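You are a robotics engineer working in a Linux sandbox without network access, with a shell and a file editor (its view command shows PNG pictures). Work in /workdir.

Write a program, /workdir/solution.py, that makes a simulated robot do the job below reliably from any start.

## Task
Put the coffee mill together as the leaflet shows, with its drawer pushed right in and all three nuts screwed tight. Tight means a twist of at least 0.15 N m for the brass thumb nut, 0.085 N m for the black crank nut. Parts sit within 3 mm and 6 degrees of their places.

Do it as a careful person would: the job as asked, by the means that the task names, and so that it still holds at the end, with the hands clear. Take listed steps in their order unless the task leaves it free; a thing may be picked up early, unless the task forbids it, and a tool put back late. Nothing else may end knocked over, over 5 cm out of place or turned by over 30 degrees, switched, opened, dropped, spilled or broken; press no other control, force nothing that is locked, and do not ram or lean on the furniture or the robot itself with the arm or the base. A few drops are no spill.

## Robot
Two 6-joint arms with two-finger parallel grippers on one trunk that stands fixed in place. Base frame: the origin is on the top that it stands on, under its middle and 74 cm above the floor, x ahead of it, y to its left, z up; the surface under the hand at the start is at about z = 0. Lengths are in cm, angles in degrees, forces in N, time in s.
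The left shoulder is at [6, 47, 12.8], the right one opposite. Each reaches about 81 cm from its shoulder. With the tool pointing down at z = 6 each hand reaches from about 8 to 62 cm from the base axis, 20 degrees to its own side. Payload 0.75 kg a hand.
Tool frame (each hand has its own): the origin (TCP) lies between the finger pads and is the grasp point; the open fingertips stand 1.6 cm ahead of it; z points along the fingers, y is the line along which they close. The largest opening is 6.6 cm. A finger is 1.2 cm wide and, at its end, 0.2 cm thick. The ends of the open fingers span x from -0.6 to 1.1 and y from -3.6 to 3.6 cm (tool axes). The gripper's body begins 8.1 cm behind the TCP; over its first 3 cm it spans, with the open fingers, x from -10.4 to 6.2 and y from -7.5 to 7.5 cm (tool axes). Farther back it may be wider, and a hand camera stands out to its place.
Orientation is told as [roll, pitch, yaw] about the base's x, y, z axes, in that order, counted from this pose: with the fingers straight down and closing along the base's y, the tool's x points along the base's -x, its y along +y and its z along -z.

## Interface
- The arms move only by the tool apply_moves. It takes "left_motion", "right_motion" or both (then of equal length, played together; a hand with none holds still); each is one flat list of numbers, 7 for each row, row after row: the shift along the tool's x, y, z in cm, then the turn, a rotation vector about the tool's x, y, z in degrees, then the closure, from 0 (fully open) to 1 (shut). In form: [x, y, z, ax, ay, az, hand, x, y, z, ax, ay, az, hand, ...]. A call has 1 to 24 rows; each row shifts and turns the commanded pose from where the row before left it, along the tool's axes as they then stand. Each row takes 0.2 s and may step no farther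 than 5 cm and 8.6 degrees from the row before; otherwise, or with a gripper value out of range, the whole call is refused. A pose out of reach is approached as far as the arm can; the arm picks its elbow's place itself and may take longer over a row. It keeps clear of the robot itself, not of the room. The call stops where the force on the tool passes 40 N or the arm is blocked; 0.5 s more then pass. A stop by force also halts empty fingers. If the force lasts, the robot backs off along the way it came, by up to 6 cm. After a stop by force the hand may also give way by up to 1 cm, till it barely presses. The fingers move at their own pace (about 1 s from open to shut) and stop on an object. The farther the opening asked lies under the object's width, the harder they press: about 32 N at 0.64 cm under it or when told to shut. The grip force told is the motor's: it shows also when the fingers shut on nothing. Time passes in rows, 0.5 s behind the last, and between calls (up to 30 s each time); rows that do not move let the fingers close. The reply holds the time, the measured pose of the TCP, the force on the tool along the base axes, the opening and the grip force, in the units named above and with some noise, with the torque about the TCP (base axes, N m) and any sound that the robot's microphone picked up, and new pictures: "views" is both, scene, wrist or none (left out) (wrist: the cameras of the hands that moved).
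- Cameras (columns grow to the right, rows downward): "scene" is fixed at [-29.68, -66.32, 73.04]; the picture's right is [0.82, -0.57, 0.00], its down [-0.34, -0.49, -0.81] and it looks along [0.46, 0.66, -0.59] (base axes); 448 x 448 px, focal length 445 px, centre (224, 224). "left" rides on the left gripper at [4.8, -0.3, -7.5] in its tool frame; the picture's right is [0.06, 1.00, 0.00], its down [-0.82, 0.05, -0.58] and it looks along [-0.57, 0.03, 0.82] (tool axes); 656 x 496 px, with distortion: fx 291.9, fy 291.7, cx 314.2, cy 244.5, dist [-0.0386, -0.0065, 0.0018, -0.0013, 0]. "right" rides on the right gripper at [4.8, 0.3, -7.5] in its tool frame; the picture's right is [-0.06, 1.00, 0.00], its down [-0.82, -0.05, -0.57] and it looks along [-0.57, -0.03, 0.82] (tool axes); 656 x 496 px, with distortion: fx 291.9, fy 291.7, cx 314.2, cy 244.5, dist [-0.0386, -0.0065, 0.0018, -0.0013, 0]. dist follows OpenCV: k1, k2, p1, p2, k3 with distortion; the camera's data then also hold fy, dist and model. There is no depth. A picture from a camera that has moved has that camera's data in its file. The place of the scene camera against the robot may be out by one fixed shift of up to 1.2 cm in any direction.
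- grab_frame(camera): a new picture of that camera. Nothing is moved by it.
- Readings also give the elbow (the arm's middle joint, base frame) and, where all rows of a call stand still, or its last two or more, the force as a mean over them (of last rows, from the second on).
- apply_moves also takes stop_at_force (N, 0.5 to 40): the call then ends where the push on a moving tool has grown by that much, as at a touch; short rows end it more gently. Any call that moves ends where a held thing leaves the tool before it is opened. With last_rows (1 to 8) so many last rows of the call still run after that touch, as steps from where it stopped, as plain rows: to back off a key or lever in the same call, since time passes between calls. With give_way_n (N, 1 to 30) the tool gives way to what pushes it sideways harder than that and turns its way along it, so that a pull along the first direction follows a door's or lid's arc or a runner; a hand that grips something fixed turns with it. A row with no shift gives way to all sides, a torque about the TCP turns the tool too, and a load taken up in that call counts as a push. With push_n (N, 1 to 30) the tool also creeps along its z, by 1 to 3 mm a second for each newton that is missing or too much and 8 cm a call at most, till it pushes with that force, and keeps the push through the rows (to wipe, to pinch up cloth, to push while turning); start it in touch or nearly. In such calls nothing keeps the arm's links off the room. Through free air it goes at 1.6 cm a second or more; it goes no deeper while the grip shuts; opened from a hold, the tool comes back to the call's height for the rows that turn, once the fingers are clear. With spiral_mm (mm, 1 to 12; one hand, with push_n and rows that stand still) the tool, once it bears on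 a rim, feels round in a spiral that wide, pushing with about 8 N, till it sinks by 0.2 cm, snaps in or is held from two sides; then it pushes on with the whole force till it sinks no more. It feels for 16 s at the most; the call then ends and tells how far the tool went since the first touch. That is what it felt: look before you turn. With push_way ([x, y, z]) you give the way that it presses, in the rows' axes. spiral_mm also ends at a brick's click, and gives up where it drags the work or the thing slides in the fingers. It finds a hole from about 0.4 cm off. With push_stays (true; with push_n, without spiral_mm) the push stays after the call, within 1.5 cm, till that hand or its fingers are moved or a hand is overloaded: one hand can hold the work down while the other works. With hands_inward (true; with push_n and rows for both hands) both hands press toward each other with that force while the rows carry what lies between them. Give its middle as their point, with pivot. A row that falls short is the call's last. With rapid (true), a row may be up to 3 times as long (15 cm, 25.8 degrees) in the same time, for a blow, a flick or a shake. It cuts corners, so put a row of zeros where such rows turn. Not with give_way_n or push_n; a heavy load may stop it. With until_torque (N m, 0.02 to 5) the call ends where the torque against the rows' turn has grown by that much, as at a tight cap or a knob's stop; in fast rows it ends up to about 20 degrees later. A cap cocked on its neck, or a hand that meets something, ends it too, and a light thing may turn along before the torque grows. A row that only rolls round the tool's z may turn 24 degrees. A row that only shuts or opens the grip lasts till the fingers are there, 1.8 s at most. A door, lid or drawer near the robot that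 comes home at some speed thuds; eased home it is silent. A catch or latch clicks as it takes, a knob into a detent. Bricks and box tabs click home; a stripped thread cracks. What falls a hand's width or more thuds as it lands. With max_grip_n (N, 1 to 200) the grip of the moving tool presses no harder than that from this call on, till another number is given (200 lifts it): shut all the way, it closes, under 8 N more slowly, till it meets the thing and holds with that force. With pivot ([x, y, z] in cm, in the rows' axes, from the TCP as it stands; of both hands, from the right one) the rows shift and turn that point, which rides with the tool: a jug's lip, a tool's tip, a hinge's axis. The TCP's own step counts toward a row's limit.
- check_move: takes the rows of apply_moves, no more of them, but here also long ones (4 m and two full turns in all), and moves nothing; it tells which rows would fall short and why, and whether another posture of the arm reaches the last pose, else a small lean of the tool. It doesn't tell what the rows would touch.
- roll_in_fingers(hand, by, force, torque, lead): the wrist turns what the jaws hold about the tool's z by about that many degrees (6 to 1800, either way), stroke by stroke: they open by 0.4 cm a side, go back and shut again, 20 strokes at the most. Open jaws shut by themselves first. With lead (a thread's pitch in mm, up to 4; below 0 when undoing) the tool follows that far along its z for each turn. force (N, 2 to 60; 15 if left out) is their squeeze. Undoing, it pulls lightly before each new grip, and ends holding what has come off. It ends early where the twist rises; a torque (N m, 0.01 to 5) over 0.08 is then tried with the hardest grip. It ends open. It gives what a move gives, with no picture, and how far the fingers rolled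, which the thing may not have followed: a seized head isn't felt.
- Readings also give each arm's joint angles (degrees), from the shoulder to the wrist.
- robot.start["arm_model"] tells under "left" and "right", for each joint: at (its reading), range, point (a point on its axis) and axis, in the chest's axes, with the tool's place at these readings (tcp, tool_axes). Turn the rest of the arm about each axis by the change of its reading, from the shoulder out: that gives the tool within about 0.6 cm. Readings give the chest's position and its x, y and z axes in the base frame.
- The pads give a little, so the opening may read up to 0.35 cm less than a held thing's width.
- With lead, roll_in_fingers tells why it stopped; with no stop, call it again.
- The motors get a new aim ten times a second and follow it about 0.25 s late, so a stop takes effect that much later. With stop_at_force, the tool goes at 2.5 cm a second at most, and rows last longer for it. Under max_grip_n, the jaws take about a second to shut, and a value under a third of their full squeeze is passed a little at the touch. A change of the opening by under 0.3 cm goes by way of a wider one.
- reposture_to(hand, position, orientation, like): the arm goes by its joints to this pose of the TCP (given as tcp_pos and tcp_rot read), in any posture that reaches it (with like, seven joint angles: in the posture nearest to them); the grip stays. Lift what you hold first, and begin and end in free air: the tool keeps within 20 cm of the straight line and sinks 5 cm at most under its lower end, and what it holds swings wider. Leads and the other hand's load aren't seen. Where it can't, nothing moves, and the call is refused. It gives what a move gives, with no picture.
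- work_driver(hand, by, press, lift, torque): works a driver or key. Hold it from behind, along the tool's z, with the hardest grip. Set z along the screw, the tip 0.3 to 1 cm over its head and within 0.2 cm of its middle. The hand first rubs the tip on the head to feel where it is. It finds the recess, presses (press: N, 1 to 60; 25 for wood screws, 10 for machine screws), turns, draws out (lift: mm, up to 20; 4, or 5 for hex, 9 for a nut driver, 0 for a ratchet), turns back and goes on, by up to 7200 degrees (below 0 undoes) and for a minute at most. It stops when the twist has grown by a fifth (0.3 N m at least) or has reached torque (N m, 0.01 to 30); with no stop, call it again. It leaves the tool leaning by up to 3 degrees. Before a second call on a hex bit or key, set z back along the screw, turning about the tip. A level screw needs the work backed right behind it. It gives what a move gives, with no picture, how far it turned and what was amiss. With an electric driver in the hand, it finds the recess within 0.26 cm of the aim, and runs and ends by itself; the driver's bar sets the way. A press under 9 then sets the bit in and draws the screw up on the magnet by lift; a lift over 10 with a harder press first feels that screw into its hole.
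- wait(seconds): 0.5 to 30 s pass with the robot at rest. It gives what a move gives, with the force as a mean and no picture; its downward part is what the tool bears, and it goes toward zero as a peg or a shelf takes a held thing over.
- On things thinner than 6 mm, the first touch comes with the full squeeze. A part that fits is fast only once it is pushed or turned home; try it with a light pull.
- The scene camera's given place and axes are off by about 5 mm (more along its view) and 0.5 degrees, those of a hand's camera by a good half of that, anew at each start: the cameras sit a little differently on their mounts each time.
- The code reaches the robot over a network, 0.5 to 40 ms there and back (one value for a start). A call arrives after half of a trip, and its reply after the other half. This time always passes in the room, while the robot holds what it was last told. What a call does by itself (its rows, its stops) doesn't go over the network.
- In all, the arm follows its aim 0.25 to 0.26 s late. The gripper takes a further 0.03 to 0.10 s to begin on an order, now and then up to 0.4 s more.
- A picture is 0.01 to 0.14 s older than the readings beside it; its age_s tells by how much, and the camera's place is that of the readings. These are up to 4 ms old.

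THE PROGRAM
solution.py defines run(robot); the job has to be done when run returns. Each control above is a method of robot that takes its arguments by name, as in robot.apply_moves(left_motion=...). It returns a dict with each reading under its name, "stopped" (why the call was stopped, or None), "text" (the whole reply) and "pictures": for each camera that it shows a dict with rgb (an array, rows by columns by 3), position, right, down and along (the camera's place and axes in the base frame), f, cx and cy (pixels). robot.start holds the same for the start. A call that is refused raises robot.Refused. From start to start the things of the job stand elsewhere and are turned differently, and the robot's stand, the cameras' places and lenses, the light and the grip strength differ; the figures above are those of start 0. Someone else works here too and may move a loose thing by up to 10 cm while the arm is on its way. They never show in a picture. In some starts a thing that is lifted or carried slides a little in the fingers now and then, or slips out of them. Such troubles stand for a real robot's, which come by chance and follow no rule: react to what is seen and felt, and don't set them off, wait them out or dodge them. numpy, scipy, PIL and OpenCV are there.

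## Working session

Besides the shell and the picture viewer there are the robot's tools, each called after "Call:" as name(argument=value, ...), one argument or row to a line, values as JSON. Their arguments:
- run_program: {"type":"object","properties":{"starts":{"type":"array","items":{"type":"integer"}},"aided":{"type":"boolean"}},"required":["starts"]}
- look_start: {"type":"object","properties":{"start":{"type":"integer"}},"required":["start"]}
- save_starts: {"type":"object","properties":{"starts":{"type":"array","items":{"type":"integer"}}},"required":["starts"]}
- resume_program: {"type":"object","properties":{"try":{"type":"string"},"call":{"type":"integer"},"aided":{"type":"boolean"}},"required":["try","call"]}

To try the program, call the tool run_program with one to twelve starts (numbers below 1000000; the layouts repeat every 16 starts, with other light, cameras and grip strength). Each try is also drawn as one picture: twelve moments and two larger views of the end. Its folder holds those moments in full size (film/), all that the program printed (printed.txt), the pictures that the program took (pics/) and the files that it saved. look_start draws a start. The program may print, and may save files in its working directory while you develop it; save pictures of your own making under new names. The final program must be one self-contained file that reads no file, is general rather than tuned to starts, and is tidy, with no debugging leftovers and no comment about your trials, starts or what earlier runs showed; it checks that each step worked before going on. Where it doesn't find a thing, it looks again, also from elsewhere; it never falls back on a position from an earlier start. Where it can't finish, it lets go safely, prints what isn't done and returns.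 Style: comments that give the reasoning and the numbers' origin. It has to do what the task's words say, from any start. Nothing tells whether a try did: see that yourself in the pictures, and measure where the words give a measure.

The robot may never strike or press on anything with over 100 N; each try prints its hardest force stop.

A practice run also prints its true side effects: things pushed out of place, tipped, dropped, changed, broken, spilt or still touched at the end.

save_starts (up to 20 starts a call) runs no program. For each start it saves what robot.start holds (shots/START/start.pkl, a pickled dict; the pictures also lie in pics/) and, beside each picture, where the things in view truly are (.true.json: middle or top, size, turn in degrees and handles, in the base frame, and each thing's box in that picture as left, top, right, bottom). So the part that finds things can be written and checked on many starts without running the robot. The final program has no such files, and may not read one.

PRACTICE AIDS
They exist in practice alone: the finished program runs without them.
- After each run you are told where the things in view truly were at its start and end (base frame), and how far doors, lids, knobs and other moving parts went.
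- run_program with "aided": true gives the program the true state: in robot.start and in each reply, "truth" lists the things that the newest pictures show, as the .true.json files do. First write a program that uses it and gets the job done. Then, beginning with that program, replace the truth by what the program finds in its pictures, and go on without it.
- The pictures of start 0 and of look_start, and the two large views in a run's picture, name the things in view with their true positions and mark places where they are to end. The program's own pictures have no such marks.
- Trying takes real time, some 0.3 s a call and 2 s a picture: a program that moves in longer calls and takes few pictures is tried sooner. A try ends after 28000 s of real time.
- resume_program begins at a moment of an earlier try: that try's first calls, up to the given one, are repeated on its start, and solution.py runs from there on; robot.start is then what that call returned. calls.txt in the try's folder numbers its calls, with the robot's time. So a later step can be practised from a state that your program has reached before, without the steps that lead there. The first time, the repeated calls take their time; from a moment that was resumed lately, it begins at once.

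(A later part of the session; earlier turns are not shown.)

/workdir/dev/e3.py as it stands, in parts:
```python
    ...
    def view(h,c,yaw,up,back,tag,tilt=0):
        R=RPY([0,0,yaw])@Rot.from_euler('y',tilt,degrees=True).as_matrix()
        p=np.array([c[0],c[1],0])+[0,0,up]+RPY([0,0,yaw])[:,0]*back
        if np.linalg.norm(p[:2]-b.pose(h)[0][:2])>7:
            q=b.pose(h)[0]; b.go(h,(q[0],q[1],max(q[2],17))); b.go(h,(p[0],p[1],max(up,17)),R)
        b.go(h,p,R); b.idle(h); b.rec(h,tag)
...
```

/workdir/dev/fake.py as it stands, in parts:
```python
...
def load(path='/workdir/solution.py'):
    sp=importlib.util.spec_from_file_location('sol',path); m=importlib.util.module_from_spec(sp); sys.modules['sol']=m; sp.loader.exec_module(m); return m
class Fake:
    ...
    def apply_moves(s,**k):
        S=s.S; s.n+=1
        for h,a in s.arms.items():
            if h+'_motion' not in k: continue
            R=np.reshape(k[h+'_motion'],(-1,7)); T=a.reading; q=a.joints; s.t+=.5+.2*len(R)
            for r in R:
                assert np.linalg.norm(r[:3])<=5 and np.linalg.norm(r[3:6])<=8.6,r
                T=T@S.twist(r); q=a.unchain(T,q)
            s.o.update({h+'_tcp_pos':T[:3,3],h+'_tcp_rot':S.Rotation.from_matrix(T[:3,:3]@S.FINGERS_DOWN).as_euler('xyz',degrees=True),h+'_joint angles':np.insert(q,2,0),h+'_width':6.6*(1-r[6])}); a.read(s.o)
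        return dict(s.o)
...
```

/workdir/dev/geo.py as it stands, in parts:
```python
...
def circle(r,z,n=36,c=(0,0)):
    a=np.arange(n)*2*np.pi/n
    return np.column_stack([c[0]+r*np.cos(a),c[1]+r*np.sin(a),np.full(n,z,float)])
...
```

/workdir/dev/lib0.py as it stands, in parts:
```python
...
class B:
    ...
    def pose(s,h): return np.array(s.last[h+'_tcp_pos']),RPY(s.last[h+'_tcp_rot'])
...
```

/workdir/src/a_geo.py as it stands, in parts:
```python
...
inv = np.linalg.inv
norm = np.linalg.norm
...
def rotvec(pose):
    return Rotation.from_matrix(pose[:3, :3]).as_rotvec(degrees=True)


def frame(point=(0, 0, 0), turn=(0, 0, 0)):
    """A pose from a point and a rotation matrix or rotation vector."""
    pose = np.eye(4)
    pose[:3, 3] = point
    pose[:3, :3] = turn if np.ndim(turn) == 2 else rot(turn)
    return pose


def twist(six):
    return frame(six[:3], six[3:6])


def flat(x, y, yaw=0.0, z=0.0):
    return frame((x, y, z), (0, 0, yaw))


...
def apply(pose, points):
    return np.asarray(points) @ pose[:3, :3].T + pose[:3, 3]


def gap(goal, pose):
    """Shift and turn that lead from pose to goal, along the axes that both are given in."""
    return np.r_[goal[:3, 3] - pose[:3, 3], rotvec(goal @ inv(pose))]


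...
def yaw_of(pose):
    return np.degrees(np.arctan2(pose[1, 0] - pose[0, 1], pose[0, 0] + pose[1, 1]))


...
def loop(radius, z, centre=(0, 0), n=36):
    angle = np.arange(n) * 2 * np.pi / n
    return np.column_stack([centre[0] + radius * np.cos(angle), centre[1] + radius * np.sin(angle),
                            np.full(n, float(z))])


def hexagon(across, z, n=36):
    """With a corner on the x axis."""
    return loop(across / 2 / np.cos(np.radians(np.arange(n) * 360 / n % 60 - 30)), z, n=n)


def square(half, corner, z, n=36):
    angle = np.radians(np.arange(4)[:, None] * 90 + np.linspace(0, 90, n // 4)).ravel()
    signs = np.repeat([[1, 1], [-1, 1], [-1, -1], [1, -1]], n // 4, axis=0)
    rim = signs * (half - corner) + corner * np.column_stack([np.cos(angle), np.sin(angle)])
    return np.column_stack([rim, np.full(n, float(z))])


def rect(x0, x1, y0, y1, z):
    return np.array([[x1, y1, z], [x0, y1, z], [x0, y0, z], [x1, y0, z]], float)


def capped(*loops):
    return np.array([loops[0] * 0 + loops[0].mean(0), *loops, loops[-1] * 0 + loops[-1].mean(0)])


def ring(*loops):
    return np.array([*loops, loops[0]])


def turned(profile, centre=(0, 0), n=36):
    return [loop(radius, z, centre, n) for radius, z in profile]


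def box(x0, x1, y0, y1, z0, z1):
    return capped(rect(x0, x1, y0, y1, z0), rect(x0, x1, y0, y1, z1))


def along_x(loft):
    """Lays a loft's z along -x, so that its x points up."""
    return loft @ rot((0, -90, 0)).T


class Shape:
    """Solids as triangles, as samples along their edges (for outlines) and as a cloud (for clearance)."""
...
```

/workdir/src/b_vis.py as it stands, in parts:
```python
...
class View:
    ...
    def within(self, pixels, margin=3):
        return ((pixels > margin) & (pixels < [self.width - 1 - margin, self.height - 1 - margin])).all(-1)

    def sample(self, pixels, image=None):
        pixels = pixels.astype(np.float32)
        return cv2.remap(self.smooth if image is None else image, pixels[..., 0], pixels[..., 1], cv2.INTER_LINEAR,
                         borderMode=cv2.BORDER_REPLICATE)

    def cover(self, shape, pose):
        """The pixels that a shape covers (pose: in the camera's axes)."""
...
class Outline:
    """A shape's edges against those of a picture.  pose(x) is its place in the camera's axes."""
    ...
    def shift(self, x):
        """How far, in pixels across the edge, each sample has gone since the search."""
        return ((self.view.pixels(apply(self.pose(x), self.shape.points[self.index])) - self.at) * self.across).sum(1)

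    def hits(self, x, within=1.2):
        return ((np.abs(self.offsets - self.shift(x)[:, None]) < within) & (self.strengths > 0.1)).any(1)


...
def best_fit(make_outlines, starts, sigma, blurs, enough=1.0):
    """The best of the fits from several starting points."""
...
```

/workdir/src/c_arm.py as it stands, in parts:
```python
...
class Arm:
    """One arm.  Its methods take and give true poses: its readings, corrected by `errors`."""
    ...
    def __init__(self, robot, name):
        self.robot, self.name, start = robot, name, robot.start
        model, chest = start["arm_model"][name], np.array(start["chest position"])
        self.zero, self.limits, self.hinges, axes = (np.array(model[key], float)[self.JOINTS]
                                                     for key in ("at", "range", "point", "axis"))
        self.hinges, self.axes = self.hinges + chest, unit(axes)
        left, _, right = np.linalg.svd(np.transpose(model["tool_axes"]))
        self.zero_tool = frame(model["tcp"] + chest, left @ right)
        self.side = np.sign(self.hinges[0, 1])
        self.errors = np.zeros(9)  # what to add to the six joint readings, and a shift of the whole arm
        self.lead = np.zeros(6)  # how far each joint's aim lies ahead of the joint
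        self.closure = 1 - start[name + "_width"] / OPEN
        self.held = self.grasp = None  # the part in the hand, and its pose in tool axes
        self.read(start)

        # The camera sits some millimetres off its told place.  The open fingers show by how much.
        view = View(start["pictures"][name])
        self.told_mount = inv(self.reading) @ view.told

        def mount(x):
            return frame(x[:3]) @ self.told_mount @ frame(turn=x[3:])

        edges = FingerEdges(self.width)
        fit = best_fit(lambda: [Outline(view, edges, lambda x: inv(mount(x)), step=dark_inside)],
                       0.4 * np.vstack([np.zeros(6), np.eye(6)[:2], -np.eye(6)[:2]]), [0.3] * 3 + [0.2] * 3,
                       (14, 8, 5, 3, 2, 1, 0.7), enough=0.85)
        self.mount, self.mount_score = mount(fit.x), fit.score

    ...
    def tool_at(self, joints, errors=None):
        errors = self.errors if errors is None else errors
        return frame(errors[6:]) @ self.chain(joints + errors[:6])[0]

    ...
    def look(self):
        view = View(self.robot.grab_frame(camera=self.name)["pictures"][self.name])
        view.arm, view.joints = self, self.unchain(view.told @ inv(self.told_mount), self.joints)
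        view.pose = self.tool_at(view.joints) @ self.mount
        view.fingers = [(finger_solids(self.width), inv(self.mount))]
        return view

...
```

Call:
run_program(
  starts=[0,2,3,5,7,8,10,13],
  aided=true,
)

```text
start 0: the program ran to its end; ended at 77 s after 42 calls; force stops 0; side effects: none; picture: runs/009_start0/film.png
truly, at the start (base frame, cm): small grounds drawer middle [9.1, 15.6, 2.4], turned -88.0 degrees; steel burr spindle middle [1.5, 29.5, 6.6], turned -79.0 degrees; grey ring burr middle [12.3, 27.6, 1.1], turned -86.0 degrees; green iron hopper middle [27.8, 21.8, 2.0], turned -92.0 degrees; white bearing bush middle [14.3, -25.2, 1.0], turned -126.0 degrees; brass hopper cover middle [23.4, -15.8, 0.6], turned -102.0 degrees; black notched collar middle [18.8, -30.9, 0.5], turned -74.0 degrees; balanced steel crank middle [13.9, -15.5, 1.6], turned -98.0 degrees; brass thumb nut middle [8.4, -8.2, 1.3], turned -90.0 degrees; brass thumb nut middle [-2.2, -17.1, 1.3], turned -64.0 degrees; black crank nut middle [2.6, -12.1, 1.0], turned -107.0 degrees; leaflet middle [41.2, -26.6, 13.3], turned -93.0 degrees
truly, at the end (base frame, cm): small grounds drawer middle [9.1, 15.6, 2.4], turned -88.0 degrees; steel burr spindle middle [1.5, 29.5, 6.6], turned -79.0 degrees; grey ring burr middle [12.3, 27.6, 1.1], turned -86.0 degrees; green iron hopper middle [27.8, 21.8, 2.0], turned -92.0 degrees; white bearing bush middle [14.3, -25.2, 1.0], turned -126.0 degrees; brass hopper cover middle [23.4, -15.8, 0.6], turned -102.0 degrees; black notched collar middle [18.8, -30.9, 0.5], turned -74.0 degrees; balanced steel crank middle [13.9, -15.5, 1.6], turned -98.0 degrees; brass thumb nut middle [8.4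, -8.2, 1.3], turned -90.0 degrees; brass thumb nut middle [-2.2, -17.1, 1.3], turned -64.0 degrees; black crank nut middle [2.6, -12.1, 1.0], turned -107.0 degrees; leaflet middle [41.2, -26.6, 13.3], turned -93.0 degrees; beech spindle block middle [1.5, 29.5, 0.9], turned -79.0 degrees; cherry mill case middle [18.5, 2.0, 5.9], turned -90.0 degrees
[np.float64(0.95), np.float64(0.89)]

start 2: the program crashed; ended at 1 s after 1 calls; force stops 0; side effects: none; picture: runs/009_start2/film.png
truly, at the start (base frame, cm): small grounds drawer middle [12.5, 11.9, 2.4], turned -85.0 degrees; steel burr spindle middle [4.1, 23.8, 6.6], turned -113.0 degrees; grey ring burr middle [25.4, 14.4, 1.1], turned -57.0 degrees; green iron hopper middle [38.1, 8.9, 2.0], turned -70.0 degrees; white bearing bush middle [2.5, -23.0, 1.0], turned -126.0 degrees; brass hopper cover middle [23.8, -19.0, 0.6], turned -105.0 degrees; black notched collar middle [23.4, -31.6, 0.5], turned -65.0 degrees; balanced steel crank middle [9.7, -19.9, 1.6], turned -76.0 degrees; brass thumb nut middle [6.6, -5.8, 1.3], turned -68.0 degrees; black crank nut middle [4.9, -29.9, 1.0], turned -62.0 degrees; leaflet middle [41.1, -27.5, 13.3], turned -91.0 degrees; cherry mill case middle [18.5, -3.0, 5.9], turned -90.0 degrees
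truly, at the end (base frame, cm): small grounds drawer middle [12.5, 11.9, 2.4], turned -85.0 degrees; steel burr spindle middle [4.1, 23.8, 6.6], turned -113.0 degrees; grey ring burr middle [25.4, 14.4, 1.1], turned -57.0 degrees; green iron hopper middle [38.1, 8.9, 2.0], turned -70.0 degrees; white bearing bush middle [2.5, -23.0, 1.0], turned -126.0 degrees; brass hopper cover middle [23.8, -19.0, 0.6], turned -105.0 degrees; black notched collar middle [23.4, -31.6, 0.5], turned -65.0 degrees; balanced steel crank middle [9.7, -19.9, 1.6], turned -76.0 degrees; brass thumb nut middle [6.6, -5.8, 1.3], turned -68.0 degrees; black crank nut middle [4.9, -29.9, 1.0], turned -62.0 degrees; leaflet middle [41.1, -27.5, 13.3], turned -91.0 degrees; cherry mill case middle [18.5, -3.0, 5.9], turned -90.0 degrees
[np.float64(0.78), np.float64(0.96)]
Traceback (most recent call last):
  File "solution.py", line 647, in run
    for a in arms: a.travel(a.rest_pose(),cloud)
                   ~~~~~~~~^^^^^^^^^^^^^^^^^^^^^
  File "solution.py", line 629, in travel
    stopped = self.follow(path)
  File "solution.py", line 535, in follow
    stopped = self.play([gap(inv(a) @ b, np.eye(4)) for a, b in zip(poses, poses[1:])], **options)
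  File "solution.py", line 516, in play
    self.reply = self.robot.apply_moves(**{self.name + "_motion": motion}, **options)
                 ~~~~~~~~~~~~~~~~~~~~~~^^^^^^^^^^^^^^^^^^^^^^^^^^^^^^^^^^^^^^^^^^^^^^
Refused: -0.0015151515151516914 is not a number from 0 to 1

start 3: the program crashed; ended at 1 s after 1 calls; force stops 0; side effects: none; picture: runs/009_start3/film.png
truly, at the start (base frame, cm): small grounds drawer middle [2.5, 19.9, 2.4], turned -91.0 degrees; steel burr spindle middle [3.5, 32.4, 6.6], turned -118.0 degrees; grey ring burr middle [13.7, 27.5, 1.1], turned -81.0 degrees; green iron hopper middle [27.1, 21.5, 2.0], turned -69.0 degrees; white bearing bush middle [14.3, -26.9, 1.0], turned -66.0 degrees; brass hopper cover middle [20.3, -15.2, 0.6], turned -97.0 degrees; black notched collar middle [20.4, -27.1, 0.5], turned -70.0 degrees; balanced steel crank middle [8.2, -14.9, 1.6], turned -86.0 degrees; brass thumb nut middle [2.6, -8.8, 1.3], turned -94.0 degrees; brass thumb nut middle [0.3, -16.4, 1.3], turned -70.0 degrees; black crank nut middle [14.5, -31.7, 1.0], turned -100.0 degrees; leaflet middle [40.4, -25.0, 13.3], turned -87.0 degrees; beech spindle block middle [3.5, 32.4, 0.9], turned -118.0 degrees; cherry mill case middle [18.5, 2.0, 5.9], turned -90.0 degrees
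truly, at the end (base frame, cm): small grounds drawer middle [2.5, 19.9, 2.4], turned -91.0 degrees; steel burr spindle middle [3.5, 32.4, 6.6], turned -118.0 degrees; grey ring burr middle [13.7, 27.5, 1.1], turned -81.0 degrees; green iron hopper middle [27.1, 21.5, 2.0], turned -69.0 degrees; white bearing bush middle [14.3, -26.9, 1.0], turned -66.0 degrees; brass hopper cover middle [20.3, -15.2, 0.6], turned -97.0 degrees; black notched collar middle [20.4, -27.1, 0.5], turned -70.0 degrees; balanced steel crank middle [8.2, -14.9, 1.6], turned -86.0 degrees; brass thumb nut middle [2.6, -8.8, 1.3], turned -94.0 degrees; brass thumb nut middle [0.3, -16.4, 1.3], turned -70.0 degrees; black crank nut middle [14.5, -31.7, 1.0], turned -100.0 degrees; leaflet middle [40.4, -25.0, 13.3], turned -87.0 degrees; beech spindle block middle [3.5, 32.4, 0.9], turned -118.0 degrees; cherry mill case middle [18.5, 2.0, 5.9], turned -90.0 degrees
[np.float64(0.87), np.float64(0.92)]
Traceback (most recent call last):
  File "solution.py", line 647, in run
    for a in arms: a.travel(a.rest_pose(),cloud)
                   ~~~~~~~~^^^^^^^^^^^^^^^^^^^^^
  File "solution.py", line 629, in travel
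    stopped = self.follow(path)
  File "solution.py", line 535, in follow
    stopped = self.play([gap(inv(a) @ b, np.eye(4)) for a, b in zip(poses, poses[1:])], **options)
  File "solution.py", line 516, in play
    self.reply = self.robot.apply_moves(**{self.name + "_motion": motion}, **options)
                 ~~~~~~~~~~~~~~~~~~~~~~^^^^^^^^^^^^^^^^^^^^^^^^^^^^^^^^^^^^^^^^^^^^^^
Refused: -0.003030303030303161 is not a number from 0 to 1

start 5: the program ran to its end; ended at 77 s after 42 calls; force stops 0; side effects: none; picture: runs/009_start5/film.png
truly, at the start (base frame, cm): small grounds drawer middle [13.4, 17.6, 2.4], turned -92.0 degrees; steel burr spindle middle [6.0, 34.6, 6.6], turned -58.0 degrees; grey ring burr middle [20.0, 29.2, 1.1], turned -60.0 degrees; green iron hopper middle [37.1, 13.5, 2.0], turned -57.0 degrees; white bearing bush middle [5.2, -25.1, 1.0], turned -109.0 degrees; brass hopper cover middle [19.8, -15.0, 0.6], turned -101.0 degrees; black notched collar middle [21.4, -30.6, 0.5], turned -115.0 degrees; balanced steel crank middle [9.2, -15.8, 1.6], turned -111.0 degrees; brass thumb nut middle [1.1, -8.9, 1.3], turned -82.0 degrees; brass thumb nut middle [-3.6, -15.8, 1.3], turned -87.0 degrees; black crank nut middle [9.2, -31.5, 1.0], turned -80.0 degrees; leaflet middle [41.3, -21.9, 13.3], turned -87.0 degrees; beech spindle block middle [6.0, 34.6, 0.9], turned -58.0 degrees
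truly, at the end (base frame, cm): small grounds drawer middle [13.4, 17.6, 2.4], turned -92.0 degrees; steel burr spindle middle [6.0, 34.6, 6.6], turned -58.0 degrees; grey ring burr middle [20.0, 29.2, 1.1], turned -60.0 degrees; green iron hopper middle [37.1, 13.5, 2.0], turned -57.0 degrees; white bearing bush middle [5.2, -25.1, 1.0], turned -109.0 degrees; brass hopper cover middle [19.8, -15.0, 0.6], turned -101.0 degrees; black notched collar middle [21.4, -30.6, 0.5], turned -115.0 degrees; balanced steel crank middle [9.2, -15.8, 1.6], turned -111.0 degrees; brass thumb nut middle [1.1, -8.9, 1.3], turned -82.0 degrees; brass thumb nut middle [-3.6, -15.8, 1.3], turned -87.0 degrees; black crank nut middle [9.2, -31.5, 1.0], turned -80.0 degrees; leaflet middle [41.3, -21.9, 13.3], turned -87.0 degrees; beech spindle block middle [6.0, 34.6, 0.9], turned -58.0 degrees; cherry mill case middle [18.5, 2.0, 5.9], turned -90.0 degrees
[np.float64(0.86), np.float64(0.92)]

start 7: the program crashed; ended at 1 s after 1 calls; force stops 0; side effects: none; picture: runs/009_start7/film.png
truly, at the start (base frame, cm): small grounds drawer middle [8.5, 13.4, 2.4], turned -105.0 degrees; steel burr spindle middle [-1.2, 24.5, 6.6], turned -82.0 degrees; grey ring burr middle [23.1, 17.6, 1.1], turned -91.0 degrees; green iron hopper middle [34.9, 6.2, 2.0], turned -84.0 degrees; white bearing bush middle [-0.2, -26.0, 1.0], turned -73.0 degrees; brass hopper cover middle [23.6, -18.7, 0.6], turned -89.0 degrees; black notched collar middle [19.5, -30.8, 0.5], turned -76.0 degrees; balanced steel crank middle [15.1, -20.3, 1.6], turned -100.0 degrees; brass thumb nut middle [6.5, -5.8, 1.3], turned -89.0 degrees; brass thumb nut middle [7.1, -27.2,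 1.3], turned -122.0 degrees; black crank nut middle [4.6, -19.3, 1.0], turned -69.0 degrees; leaflet middle [42.1, -33.1, 13.3], turned -88.0 degrees
truly, at the end (base frame, cm): small grounds drawer middle [8.5, 13.4, 2.4], turned -105.0 degrees; steel burr spindle middle [-1.2, 24.5, 6.6], turned -82.0 degrees; grey ring burr middle [23.1, 17.6, 1.1], turned -91.0 degrees; green iron hopper middle [34.9, 6.2, 2.0], turned -84.0 degrees; white bearing bush middle [-0.2, -26.0, 1.0], turned -73.0 degrees; brass hopper cover middle [23.6, -18.7, 0.6], turned -89.0 degrees; black notched collar middle [19.5, -30.8, 0.5], turned -76.0 degrees; balanced steel crank middle [15.1, -20.3, 1.6], turned -100.0 degrees; brass thumb nut middle [6.5, -5.8, 1.3], turned -89.0 degrees; brass thumb nut middle [7.1, -27.2, 1.3], turned -122.0 degrees; black crank nut middle [4.6, -19.3, 1.0], turned -69.0 degrees; leaflet middle [42.1, -33.1, 13.3], turned -88.0 degrees
[np.float64(0.77), np.float64(0.94)]
Traceback (most recent call last):
  File "solution.py", line 647, in run
    for a in arms: a.travel(a.rest_pose(),cloud)
                   ~~~~~~~~^^^^^^^^^^^^^^^^^^^^^
  File "solution.py", line 629, in travel
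    stopped = self.follow(path)
  File "solution.py", line 535, in follow
    stopped = self.play([gap(inv(a) @ b, np.eye(4)) for a, b in zip(poses, poses[1:])], **options)
  File "solution.py", line 516, in play
    self.reply = self.robot.apply_moves(**{self.name + "_motion": motion}, **options)
                 ~~~~~~~~~~~~~~~~~~~~~~^^^^^^^^^^^^^^^^^^^^^^^^^^^^^^^^^^^^^^^^^^^^^^
Refused: -0.003030303030303161 is not a number from 0 to 1

start 8: the program ran to its end; ended at 78 s after 42 calls; force stops 0; side effects: none; picture: runs/009_start8/film.png
truly, at the start (base frame, cm): small grounds drawer middle [16.1, 16.0, 2.4], turned -90.0 degrees; steel burr spindle middle [0.8, 21.7, 6.6], turned -63.0 degrees; grey ring burr middle [17.8, 24.5, 1.1], turned -104.0 degrees; green iron hopper middle [37.3, 10.6, 2.0], turned -91.0 degrees; white bearing bush middle [17.7, -37.2, 1.0], turned -106.0 degrees; brass hopper cover middle [24.6, -18.0, 0.6], turned -98.0 degrees; black notched collar middle [23.7, -33.0, 0.5], turned -58.0 degrees; balanced steel crank middle [13.2, -23.8, 1.6], turned -117.0 degrees; brass thumb nut middle [12.2, -13.4, 1.3], turned -71.0 degrees; brass thumb nut middle [3.1, -10.9, 1.3], turned -117.0 degrees; black crank nut middle [1.3, -31.0, 1.0], turned -59.0 degrees; leaflet middle [41.9, -26.6, 13.3], turned -90.0 degrees
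truly, at the end (base frame, cm): small grounds drawer middle [16.1, 16.0, 2.4], turned -90.0 degrees; steel burr spindle middle [0.8, 21.7, 6.6], turned -63.0 degrees; grey ring burr middle [17.8, 24.5, 1.1], turned -104.0 degrees; green iron hopper middle [37.3, 10.6, 2.0], turned -91.0 degrees; white bearing bush middle [17.7, -37.2, 1.0], turned -106.0 degrees; brass hopper cover middle [24.6, -18.0, 0.6], turned -98.0 degrees; black notched collar middle [23.7, -33.0, 0.5], turned -58.0 degrees; balanced steel crank middle [13.2, -23.8, 1.6], turned -117.0 degrees; brass thumb nut middle [12.2, -13.4, 1.3], turned -71.0 degrees; brass thumb nut middle [3.1, -10.9, 1.3], turned -117.0 degrees; black crank nut middle [1.3, -31.0, 1.0], turned -59.0 degrees; leaflet middle [41.9, -26.6, 13.3], turned -90.0 degrees; beech spindle block middle [0.8, 21.7, 0.9], turned -63.0 degrees; cherry mill case middle [18.5, -3.0, 5.9], turned -90.0 degrees
[np.float64(0.88), np.float64(0.96)]

start 10: the program crashed; ended at 1 s after 1 calls; force stops 0; side effects: none; picture: runs/009_start10/film.png
truly, at the start (base frame, cm): small grounds drawer middle [9.8, 18.4, 2.4], turned -101.0 degrees; steel burr spindle middle [0.0, 31.0, 6.6], turned -92.0 degrees; grey ring burr middle [8.6, 28.4, 1.1], turned -94.0 degrees; green iron hopper middle [24.8, 21.9, 2.0], turned -98.0 degrees; white bearing bush middle [25.3, -27.2, 1.0], turned -113.0 degrees; brass hopper cover middle [36.3, -2.5, 0.6], turned -111.0 degrees; black notched collar middle [25.1, -15.7, 0.5], turned -101.0 degrees; balanced steel crank middle [14.0, -18.2, 1.6], turned -95.0 degrees; brass thumb nut middle [1.9, -7.5, 1.3], turned -65.0 degrees; brass thumb nut middle [0.9, -16.3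, 1.3], turned -61.0 degrees; black crank nut middle [9.8, -31.6, 1.0], turned -85.0 degrees; cherry mill case middle [18.5, 2.0, 5.9], turned -90.0 degrees; leaflet middle [40.8, -31.3, 13.3], turned -93.0 degrees
truly, at the end (base frame, cm): small grounds drawer middle [9.8, 18.4, 2.4], turned -101.0 degrees; steel burr spindle middle [0.0, 31.0, 6.6], turned -92.0 degrees; grey ring burr middle [8.6, 28.4, 1.1], turned -94.0 degrees; green iron hopper middle [24.8, 21.9, 2.0], turned -98.0 degrees; white bearing bush middle [25.3, -27.2, 1.0], turned -113.0 degrees; brass hopper cover middle [36.3, -2.5, 0.6], turned -111.0 degrees; black notched collar middle [25.1, -15.7, 0.5], turned -101.0 degrees; balanced steel crank middle [14.0, -18.2, 1.6], turned -95.0 degrees; brass thumb nut middle [1.9, -7.5, 1.3], turned -65.0 degrees; brass thumb nut middle [0.9, -16.3, 1.3], turned -61.0 degrees; black crank nut middle [9.8, -31.6, 1.0], turned -85.0 degrees; cherry mill case middle [18.5, 2.0, 5.9], turned -90.0 degrees; leaflet middle [40.8, -31.3, 13.3], turned -93.0 degrees
[np.float64(0.96), np.float64(0.96)]
Traceback (most recent call last):
  File "solution.py", line 647, in run
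    for a in arms: a.travel(a.rest_pose(),cloud)
                   ~~~~~~~~^^^^^^^^^^^^^^^^^^^^^
  File "solution.py", line 629, in travel
    stopped = self.follow(path)
  File "solution.py", line 535, in follow
    stopped = self.play([gap(inv(a) @ b, np.eye(4)) for a, b in zip(poses, poses[1:])], **options)
  File "solution.py", line 516, in play
    self.reply = self.robot.apply_moves(**{self.name + "_motion": motion}, **options)
                 ~~~~~~~~~~~~~~~~~~~~~~^^^^^^^^^^^^^^^^^^^^^^^^^^^^^^^^^^^^^^^^^^^^^^
Refused: -0.00454545454545463 is not a number from 0 to 1

start 13: the program crashed; ended at 1 s after 1 calls; force stops 0; side effects: none; picture: runs/009_start13/film.png
truly, at the start (base frame, cm): small grounds drawer middle [10.3, 17.7, 2.4], turned -86.0 degrees; steel burr spindle middle [5.6, 29.0, 6.6], turned -73.0 degrees; grey ring burr middle [16.4, 30.1, 1.1], turned -88.0 degrees; green iron hopper middle [25.7, 21.5, 2.0], turned -90.0 degrees; white bearing bush middle [13.1, -29.0, 1.0], turned -63.0 degrees; brass hopper cover middle [20.6, -12.6, 0.6], turned -78.0 degrees; black notched collar middle [20.5, -24.7, 0.5], turned -89.0 degrees; balanced steel crank middle [10.5, -14.3, 1.6], turned -83.0 degrees; brass thumb nut middle [8.1, 2.5, 1.3], turned -94.0 degrees; brass thumb nut middle [-0.4, -10.0, 1.3], turned -121.0 degrees; cherry mill case middle [18.5, 2.0, 5.9], turned -90.0 degrees; leaflet middle [40.6, -24.2, 13.3], turned -94.0 degrees; beech spindle block middle [5.6, 29.0, 0.9], turned -73.0 degrees
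truly, at the end (base frame, cm): small grounds drawer middle [10.3, 17.7, 2.4], turned -86.0 degrees; steel burr spindle middle [5.6, 29.0, 6.6], turned -73.0 degrees; grey ring burr middle [16.4, 30.1, 1.1], turned -88.0 degrees; green iron hopper middle [25.7, 21.5, 2.0], turned -90.0 degrees; white bearing bush middle [13.1, -29.0, 1.0], turned -63.0 degrees; brass hopper cover middle [20.6, -12.6, 0.6], turned -78.0 degrees; black notched collar middle [20.5, -24.7, 0.5], turned -89.0 degrees; balanced steel crank middle [10.5, -14.3, 1.6], turned -83.0 degrees; brass thumb nut middle [8.1, 2.5, 1.3], turned -94.0 degrees; brass thumb nut middle [-0.4, -10.0, 1.3], turned -121.0 degrees; cherry mill case middle [18.5, 2.0, 5.9], turned -90.0 degrees; leaflet middle [40.6, -24.2, 13.3], turned -94.0 degrees; beech spindle block middle [5.6, 29.0, 0.9], turned -73.0 degrees
[np.float64(0.81), np.float64(0.94)]
Traceback (most recent call last):
  File "solution.py", line 647, in run
    for a in arms: a.travel(a.rest_pose(),cloud)
                   ~~~~~~~~^^^^^^^^^^^^^^^^^^^^^
  File "solution.py", line 629, in travel
    stopped = self.follow(path)
  File "solution.py", line 535, in follow
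    stopped = self.play([gap(inv(a) @ b, np.eye(4)) for a, b in zip(poses, poses[1:])], **options)
  File "solution.py", line 516, in play
    self.reply = self.robot.apply_moves(**{self.name + "_motion": motion}, **options)
                 ~~~~~~~~~~~~~~~~~~~~~~^^^^^^^^^^^^^^^^^^^^^^^^^^^^^^^^^^^^^^^^^^^^^^
Refused: -0.00454545454545463 is not a number from 0 to 1
```

```bash
cd /workdir; ls runs
```

```text
002_start1
003_start0
004_start0
004_start2
005_start2
006_start0
006_start2
007_start3
008_start3
009_start0
009_start10
009_start13
009_start2
009_start3
009_start5
009_start7
009_start8
```

```bash
cd /workdir; sed -i 's|self.closure = 1 - start\[name + "_width"\] / OPEN|self.closure = 0.0|' src/c_arm.py; sed -i 's|assert np.linalg.norm(r\[:3\])<=5|assert 0<=r[6]<=1 and np.linalg.norm(r[:3])<=5|' dev/fake.py
cat > dev/dbg.py <<'E'
import pickle,cv2,numpy as np,json
np.set_printoptions(precision=2,suppress=True,linewidth=200)
def montage(ims,cols,out='/workdir/tmp/m.png'):
    H=max(i.shape[0] for i in ims);W=max(i.shape[1] for i in ims)
    ims=[cv2.copyMakeBorder(i,0,H-i.shape[0],0,W-i.shape[1],0) for i in ims]
    while len(ims)%cols: ims.append(np.zeros_like(ims[0]))
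    cv2.imwrite(out,np.vstack([np.hstack(ims[i:i+cols]) for i in range(0,len(ims),cols)]))
def pic(rgb,sc=1,gamma=.8,tag=None):
    im=cv2.resize((255*(rgb[:,:,::-1]/255.)**gamma).astype(np.uint8),None,fx=sc,fy=sc,interpolation=cv2.INTER_CUBIC if sc>1 else cv2.INTER_AREA)
    if tag: cv2.putText(im,str(tag),(3,14),0,0.5,(0,255,255),1)
    return im
def dots(im,uv,col,sc):
    for p in uv:
        if np.all(np.abs(p)<3000): cv2.circle(im,tuple(np.round(((p+0.5)*sc-0.5)*4).astype(int)),2 if sc<2 else 4,col,-1,cv2.LINE_AA,2)
def overlay(fits,size=None,sc=1,tag=None,view=None,pad=14):
    """size: crop round the outlines and scale to that many pixels"""
    os=[(o,f.x) for f in fits for o in f.outlines]; view=view or os[0][0].view; os=[(o,x) for o,x in os if o.view is view]
    now=[o.at+o.across*o.shift(x)[:,None] for o,x in os]; u=np.concatenate(now)
    if size and len(u): lo,hi=np.maximum(u.min(0)-pad,0),np.minimum(u.max(0)+pad,[656,496]); sc=min(5,size/(hi-lo).max())
    im=pic(view.rgb,sc)
    for (o,x),p in zip(os,now):
        h=o.hits(x); dots(im,p[h],(0,255,255),sc); dots(im,p[~h],(255,0,255),sc)
    if size and len(u): im=im[int(lo[1]*sc):int(hi[1]*sc),int(lo[0]*sc):int(hi[0]*sc)].copy()
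    if tag: cv2.putText(im,str(tag),(3,14),0,0.45,(255,255,255),1)
    return im
E
python - <<'E'
import sys; sys.path.insert(0,'dev')
from dbg import *
D=pickle.load(open('runs/009_start5/log.pkl','rb'))['log']
montage([pic(d['pic']['rgb'],.5,tag=i) for i,d in enumerate(D)],6)
print(np.array([d['left'] for d in D]))
E
```

```text
[[ 0.29  0.2   0.2  -0.48  0.15  0.4 ]
 [-0.52 -0.04  0.12 -0.03  0.41 -0.  ]
 [-0.12 -0.17  0.01  0.07  0.07 -0.4 ]
 [-0.11 -0.2  -0.35  0.58  0.4   0.4 ]
 [-0.03  0.21 -0.37  0.23  0.16  0.03]
 [ 0.29 -0.19  0.35 -0.2  -0.46 -0.35]
 [-0.12 -0.1   0.17 -0.   -0.1   0.3 ]
 [ 0.06  0.2  -0.05  0.16  0.23 -0.2 ]
 [-0.08 -0.01 -0.32  0.33  0.46  0.2 ]
 [-0.21  0.1   0.71  0.82 -0.09  0.2 ]
 [-0.25 -0.2  -0.37 -0.15  0.28 -0.  ]
 [ 0.02  0.16 -0.02  0.42 -0.14  0.3 ]
 [ 0.07  0.3  -0.22 -0.68  0.39 -0.5 ]
 [-0.16 -0.13  0.1  -0.35  0.24  0.35]
 [-0.07 -0.35 -0.2   0.24 -0.59 -0.13]
 [ 0.1   0.36  0.38 -0.1  -0.3  -0.1 ]
 [-0.04 -0.06  0.05  0.11  0.59  0.4 ]
 [-0.04  0.14  0.02 -0.05  0.31 -0.2 ]]
```

View /workdir/tmp/m.png

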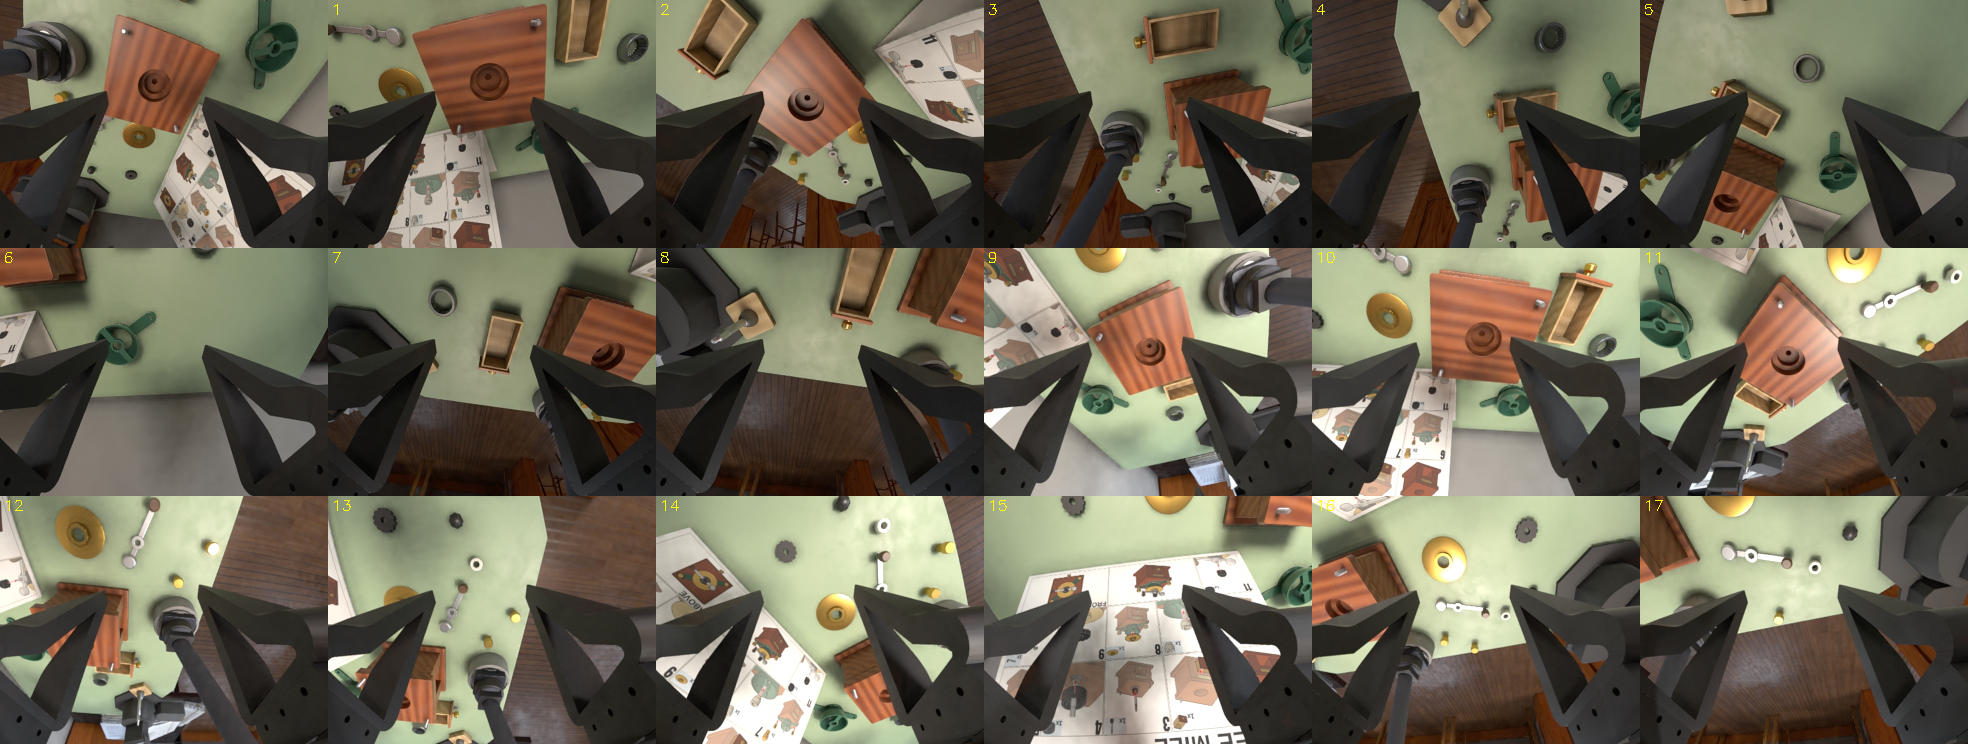

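```bash
cd /workdir/src && cat > d_parts.py <<'E'
# ----------------------------------------------------------------------------------------- the parts
# Sizes were measured in close pictures.  Each part's origin is the middle of its underside.

TOP = 10.0  # the case's top face; its front faces its own -x
STUDS = ((-5.6, 5.6), (5.6, -5.6))
FRONT, FLOOR = -6.4, 0.8  # the case's front face and the floor of the drawer's opening

CASE = Shape(
    capped(square(7.5, 0.4, 0), square(7.5, 0.4, 0.6), square(7.3, 0.2, FLOOR)),
    along_x(capped(rect(FLOOR, 8.6, -6.4, 6.4, -6.4), rect(FLOOR, 8.6, -6.4, 6.4, 6.4),
                   rect(FLOOR, 5.3, -2.9, 2.9, 6.4), rect(FLOOR, 5.3, -2.9, 2.9, -4.2))),
    np.array([square(6.3, 0.4, 8.6), square(7.1, 0.4, 8.6), square(7.1, 0.4, TOP),
              *turned([(2.5, TOP), (2.5, 8.6)])]),
    *(capped(*turned([(0.3, TOP), (0.3, 11.7)], stud, 12)) for stud in STUDS), pitch=0.2)

DRAWER = Shape(  # origin: behind the front plate
    capped(rect(0, 10.44, -2.78, 2.78, 0), rect(0, 10.44, -2.78, 2.78, 4.32),
           rect(0.38, 10.06, -2.4, 2.4, 4.32), rect(0.38, 10.06, -2.4, 2.4, 0.4)),
    box(-0.5, 0, -3.3, 3.3, 0, 4.7),
    along_x(capped(*turned([(0.35, 0.5), (0.35, 1.5), (0.75, 1.5), (0.75, 2.55)], (2.2, 0), 24))), pitch=0.15)

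SPINDLE = Shape(
    capped(*turned([(0.4, 0), (0.4, 1.1), (1.55, 1.1), (1.55, 1.5), (0.9, 3.5), (0.5, 3.5), (0.5, 9)]),
           hexagon(0.87, 9), hexagon(0.87, 10.7), *turned([(0.3, 10.7), (0.3, 11.85)])))
BLOCK = Shape(capped(square(3.2, 0.5, 0), square(3.2, 0.5, 1.8)), pitch=0.15)

BURR = Shape(ring(*turned([(1.9, 0), (2.26, 0), (2.4, 0.14), (2.4, 2.06), (2.26, 2.2), (1.9, 2.2)])))

EAR = [box(3, 7.5, -1.1, 1.1, 0, 0.408), ring(*turned([(0.39, 0), (1.1, 0), (1.1, 0.41), (0.39, 0.41)], (7.92, 0), 24)),
       box(-0.6, 0.6, 1.05, 3.9, 3.5, 3.998)]
HOPPER = Shape(  # the ears lie along x, the bridge along y
    ring(*turned([(2.49, 0), (3.38, 0), (3.38, 0.4), (2.8, 0.4), (3.65, 2.2), (4.2, 4), (3.9, 4), (3.4, 2.2), (2.49, 0.4)])),
    ring(*turned([(0.86, 2.8), (1.3, 2.8), (1.3, 4), (0.86, 4)])),
    *EAR, *(loft * [-1, -1, 1] for loft in EAR), pitch=0.12)

THUMB_NUT = Shape(capped(*turned([(0.78, 0), (0.78, 1.3), (1.05, 1.4), (1.05, 2.5), (0.92, 2.65)])))
BUSH = Shape(ring(*turned([(0.55, 0), (0.8, 0), (0.8, 1.1), (1.1, 1.1), (1.1, 2), (0.55, 2)])))
COVER = Shape(ring(*turned([(1.15, 0), (4.3, 0), (4.3, 0.25), (1.64, 0.25), (1.64, 1.2), (1.15, 1.2)], n=48)))
COLLAR = Shape(ring(hexagon(1.0, 0), loop(1.8, 0), loop(1.8, 0.9), hexagon(1.0, 0.9)))
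CRANK = Shape(  # the knob lies toward +x
    ring(hexagon(1.05, 0), loop(1.13, 0), loop(1.13, 0.7), hexagon(1.05, 0.7)),
    box(0.9, 6.6, -0.43, 0.43, 0, 0.4), box(-3.6, -0.9, -0.43, 0.43, 0, 0.4),
    capped(*turned([(1.3, 0), (1.3, 1), (1.1, 1.2)], (-3.6, 0))),
    capped(*turned([(0.6, 0), (0.6, 0.6), (1, 2.2), (0.75, 2.9), (0.3, 3.1)], (6.6, 0), 24)))
CRANK_NUT = Shape(capped(*turned([(1.1, 0), (1.1, 1.3), (0.8, 1.8), (0.3, 2)])))

# The leaflet stands on an easel, facing its own -x; the robot's mast stands at the base's origin.
LEAFLET = Shape(capped(rect(0, 19.3, -21, 21, 0), rect(11, 12, -21, 21, 26.5)), pitch=0.5)
MAST = Shape(capped(*turned([(4.4, 0), (4.4, 4.2), (3.5, 4.2), (3.3, 10)]), loop(1.7, 10, (-0.5, 0)),
                    loop(1.7, 50, (-20.5, 0))), pitch=9)
ARM_FOOT = Shape(capped(*turned([(9.5, 0), (9.5, 1.2), (6, 1.2), (6, 8), (5, 8), (5, 16)], n=18)), pitch=9)


E
cat > ../dev/t12.py <<'E'
import sys; sys.path.insert(0,'/workdir/dev')
from dbg import *
import fake,os
os.system('cd /workdir; cat src/[a-e]_*.py > tmp/sol.py'); S=fake.load('/workdir/tmp/sol.py'); globals().update({k:v for k,v in vars(S).items() if k[0]!='_'})
class R: pass
def load(run):
    D=pickle.load(open(f'/workdir/runs/{run}/log.pkl','rb')); r=R(); r.start=D['start']; arms={n:Arm(r,n) for n in('left','right')}; views=[]; truth={}
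    for d in D['log']:
        a=arms[d['name']]; a.joints,a.width=d['joints'],d['width']; r.grab_frame=lambda camera:{'pictures':{camera:d['pic']}}
        v=a.look(); v.tag=d['tag']; views.append(v)
        for t in d['truth'] or []: truth[t['name']+(str(np.round(t['centre'][:2])) if 'thumb' in t['name'] else '')]=t
    return arms,views,truth
E
cat > e_find.py <<'E'
# ------------------------------------------------------------------------------------ finding things

CELL = 0.25  # the maps of the table have this grid
MAP_X, MAP_Y = np.meshgrid(np.arange(-12, 52, CELL), np.arange(-58, 48, CELL))


def seen_on_map(view, image, level, hidden):
    """A picture's values, laid on the map at a height; NaN where it does not show the place."""
    points = apply(inv(view.pose), np.stack([MAP_X, MAP_Y, np.full_like(MAP_X, level)], -1))
    pixels = view.pixels(points)
    shown = view.within(pixels) & (points[..., 2] > 0.6 * norm(points, axis=-1))
    shown &= view.sample(pixels, hidden.astype(np.float32)) < 0.01
    return np.where(shown, view.sample(pixels, image.astype(np.float32)), np.nan)


def footprint(shape, yaw):
    """The shape from above as a filter for maps: it weighs its own area against a rim of 0.75 cm."""
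    corners = apply(flat(0, 0, yaw), shape.corners)[:, :2] / CELL
    half = int(np.abs(corners).max()) + 5
    area = np.zeros((2 * half + 1,) * 2, np.uint8)
    for triangle in np.round((corners + half)[shape.triangles] * 8).astype(np.int32):
        cv2.fillConvexPoly(area, triangle, 1, shift=3)
    rim = cv2.dilate(area, cv2.getStructuringElement(cv2.MORPH_ELLIPSE, (7, 7))) - area
    return (area / area.sum() - rim / rim.sum()).astype(np.float32)


def likely_places(evidence, shape, yaws, count):
    """The best (score, pose) matches of a shape's footprint with a map of values from 0 to 1."""
    evidence = np.nan_to_num(evidence, nan=0.35).astype(np.float32)
    scores = np.array([cv2.filter2D(evidence, -1, footprint(shape, yaw)) for yaw in yaws])
    best, places = scores.max(0), []
    for _ in range(count):
        at = np.unravel_index(best.argmax(), best.shape)
        places.append((best[at], flat(MAP_X[at], MAP_Y[at], yaws[scores[:, at[0], at[1]].argmax()])))
        best[np.hypot(MAP_X - MAP_X[at], MAP_Y - MAP_Y[at]) < 1.8] = -1
    return places


def ramp(value, low, high):
    return np.clip((value - low) / (high - low), 0, 1)


def finger_mask(view):
    return cv2.dilate(view.cover(*view.fingers[0]), np.ones((5, 5), np.uint8))


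def about_top(x):
    """A small move of the case, about the middle of its top."""
    return frame((0, 0, TOP)) @ twist(x) @ frame((0, 0, -TOP))


def sight_case(view, guess, sigma, blurs, others=(), starts=(np.zeros(6),)):
    """Fits the case in all six freedoms.  The fit's pose is where this picture's camera has it."""
    base = inv(view.pose) @ guess
    fit = best_fit(lambda: [Outline(view, CASE, lambda x: base @ about_top(x), others, wood_inside)],
                   starts, sigma, blurs, enough=0.85)
    fit.view, fit.seen, fit.pose = view, base @ about_top(fit.x), guess @ about_top(fit.x)
    return fit


def discover_case(view):
    """Finds the case in a picture from above, by its red wood; None if it is not there."""
    redness = ramp(np.log((view.smooth[..., 0] + 8) / (view.smooth[..., 1] + 8)), 0.1, 0.3)
    top = Shape(box(-7.1, 7.1, -7.1, 7.1, 0, 1), pitch=9)
    fits = []
    for _, place in likely_places(seen_on_map(view, redness, TOP, finger_mask(view)), top, range(-45, 45, 5), 2):
        # The studs tell a quarter turn from none.  The front is taken to be toward the robot.
        for quarter in (0, -90 * np.sign(yaw_of(place))):
            fits.append(sight_case(view, place @ flat(0, 0, quarter), [1, 1, 1, 4, 4, 4], (10, 6, 4, 2, 1, 0.8)))
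    fit = max(fits, key=lambda f: f.score)
    return fit if fit.score > 0.65 and fit.count > 120 else None


def calibrate(sightings):
    """Sets the arms' errors so that all sightings agree on one case standing on the table; returns that.

    The wrist's readings are up to several degrees off, those of the big joints under one.
    """
    arms = list(dict.fromkeys(fit.view.arm for fit in sightings))
    sigma = np.r_[np.tile([1, 0.7, 0.7, 3, 3, 3, 0.1, 0.1, 0.15], len(arms)), 99, 99, 999]
    floor = np.diag(np.square([0.06, 0.06, 0.04, 0.15, 0.15, 0.15]))  # what joint offsets can't explain
    whiten = [np.linalg.cholesky(inv(fit.cov + floor)).T for fit in sightings]
    top = frame((0, 0, TOP))

    def misfit(x):
        rows = []
        for fit, weights in zip(sightings, whiten):
            arm = fit.view.arm
            seen = arm.tool_at(fit.view.joints, x[9 * arms.index(arm):][:9]) @ arm.mount @ fit.seen
            rows.append(weights @ gap(inv(flat(*x[-3:]) @ top) @ seen @ top, np.eye(4)))
        return np.r_[np.ravel(rows), x / sigma]

    first = sightings[0].pose
    x = np.r_[np.zeros(9 * len(arms)), first[:2, 3], yaw_of(first)]
    for _ in range(4):
        now = misfit(x)
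        slopes = np.column_stack([(misfit(x + nudge) - now) / 1e-3 for nudge in 1e-3 * np.eye(len(x))])
        x -= np.linalg.lstsq(slopes, now, rcond=None)[0]
    for k, arm in enumerate(arms):
        arm.errors = x[9 * k:9 * k + 9]
    return flat(*x[-3:]), np.sqrt(np.square(misfit(x)[:6 * len(sightings)]).reshape(-1, 6).mean(1))


E
cd ..; cat > dev/t13.py <<'E'
from t12 import *
import time
def cal(run,show=False):
    arms,views,truth=load(run); fits=[]
    for v in views:
        if v.tag!='case': continue
        t=time.time(); f=discover_case(v)
        if f is None: print('none'); continue
        fits.append(f)
        if show: print(v.arm.name,'%.2f %d'%(f.score,f.count),f.pose[:3,3],rotvec(f.pose),'sd',np.sqrt(np.diag(f.cov)),'%.1fs'%(time.time()-t))
    case,chi=calibrate(fits)
    for v in views: v.pose=v.arm.tool_at(v.joints)@v.arm.mount
    if show: print(case[:3,3],yaw_of(case),chi,[a.errors for a in arms.values()])
    return arms,views,truth,case,fits
if __name__=='__main__':
    ims=[]
    for run in sys.argv[1:]:
        fits=cal(run,True)[-1]; ims+=[overlay([f],400) for f in fits[:1]+fits[4:5]]
    montage(ims,3)
E
python dev/t13.py 009_start0 009_start5 009_start8
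```

```text
left 0.90 361 [19.69  3.89 -0.25] [ 2.9  -1.24  3.05] sd [0.01 0.01 0.02 0.21 0.26 0.08] 1.0s
left 0.81 603 [19.42  3.89 -0.15] [ 3.11 -1.04  2.97] sd [0.01 0.01 0.01 0.18 0.06 0.06] 1.0s
left 0.86 387 [19.41  3.49 -0.35] [ 2.8  -0.84  2.89] sd [0.01 0.01 0.02 0.2  0.18 0.07] 0.9s
right 0.78 568 [18.7   2.37 -0.07] [ 0.2  -0.94  0.88] sd [0.01 0.01 0.02 0.08 0.19 0.09] 0.9s
right 0.87 580 [18.72  2.54 -0.07] [ 0.97 -1.15  1.17] sd [0.01 0.01 0.01 0.2  0.06 0.06] 0.9s
right 0.85 549 [18.5   2.25 -0.22] [0.02 0.17 1.04] sd [0.01 0.01 0.02 0.07 0.1  0.07] 1.0s
[18.95  1.87  0.  ] -0.5599816110741386 [0.31 0.62 0.49 0.6  1.68 2.05] [array([-0.25, -0.46,  0.11,  1.77, -2.14, -3.61, -0.  ,  0.02, -0.02]), array([-0.89, -0.24,  0.08,  0.59,  0.55,  0.76,  0.  , -0.02, -0.01])]
left 0.92 449 [18.02  0.14  0.25] [-2.66 -0.24  4.44] sd [0.01 0.01 0.02 0.09 0.24 0.08] 0.8s
left 0.85 473 [17.74  0.27  0.13] [ -2.36  -2.21 -85.63] sd [0.01 0.01 0.01 0.07 0.2  0.06] 0.8s
left 0.84 451 [18.1  -0.02  0.28] [-2.89 -0.36  4.35] sd [0.01 0.01 0.02 0.2  0.08 0.08] 0.9s
right 0.78 562 [18.79  2.07 -0.17] [-0.15 -0.28 -0.29] sd [0.01 0.01 0.02 0.07 0.19 0.08] 1.0s
right 0.88 573 [18.81  2.24 -0.19] [ 0.72 -0.96  0.05] sd [0.01 0.01 0.01 0.18 0.06 0.06] 1.0s
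right 0.82 542 [18.64  2.11 -0.32] [-0.32  0.39 -0.11] sd [0.01 0.01 0.02 0.07 0.1  0.07] 1.0s
[24.18  1.97  0.  ] -13.3617746636386 [ 76.4  148.47  75.7    2.15   4.52   3.55] [array([-6.55,  2.33, -3.01, -1.59,  2.19,  6.66,  0.01, -0.46,  0.04]), array([-5.69,  1.77, -2.41,  0.48,  0.37,  7.39, -0.01,  0.46,  0.38])]
left 0.76 582 [18.98 -2.18 -0.15] [ 1.22 -0.17  1.12] sd [0.01 0.01 0.02 0.08 0.18 0.08] 0.9s
left 0.80 589 [18.92 -2.25 -0.07] [0.57 0.05 0.86] sd [0.01 0.01 0.01 0.19 0.07 0.07] 1.0s
left 0.88 506 [18.85 -2.35 -0.15] [1.32 0.13 1.04] sd [0.01 0.01 0.02 0.07 0.11 0.08] 1.0s
right 0.92 381 [20.2  -2.72 -0.33] [-1.   -4.14  2.79] sd [0.01 0.01 0.02 0.2  0.25 0.08] 0.9s
right 0.79 516 [20.15 -2.5  -0.24] [-0.52 -4.09  2.87] sd [0.01 0.01 0.01 0.21 0.08 0.08] 0.9s
right 0.77 467 [20.09 -3.16 -0.58] [-1.43 -4.42  3.04] sd [0.01 0.01 0.02 0.19 0.08 0.08] 0.8s
[18.57 -2.94  0.  ] -0.7004742701008494 [0.42 1.03 0.56 0.51 0.56 1.07] [array([ 0.19, -0.25,  0.27,  0.31, -1.09, -1.5 , -0.01,  0.04, -0.04]), array([-1.99, -0.65,  0.17,  4.3 ,  0.69,  2.05,  0.01, -0.04, -0.02])]
```

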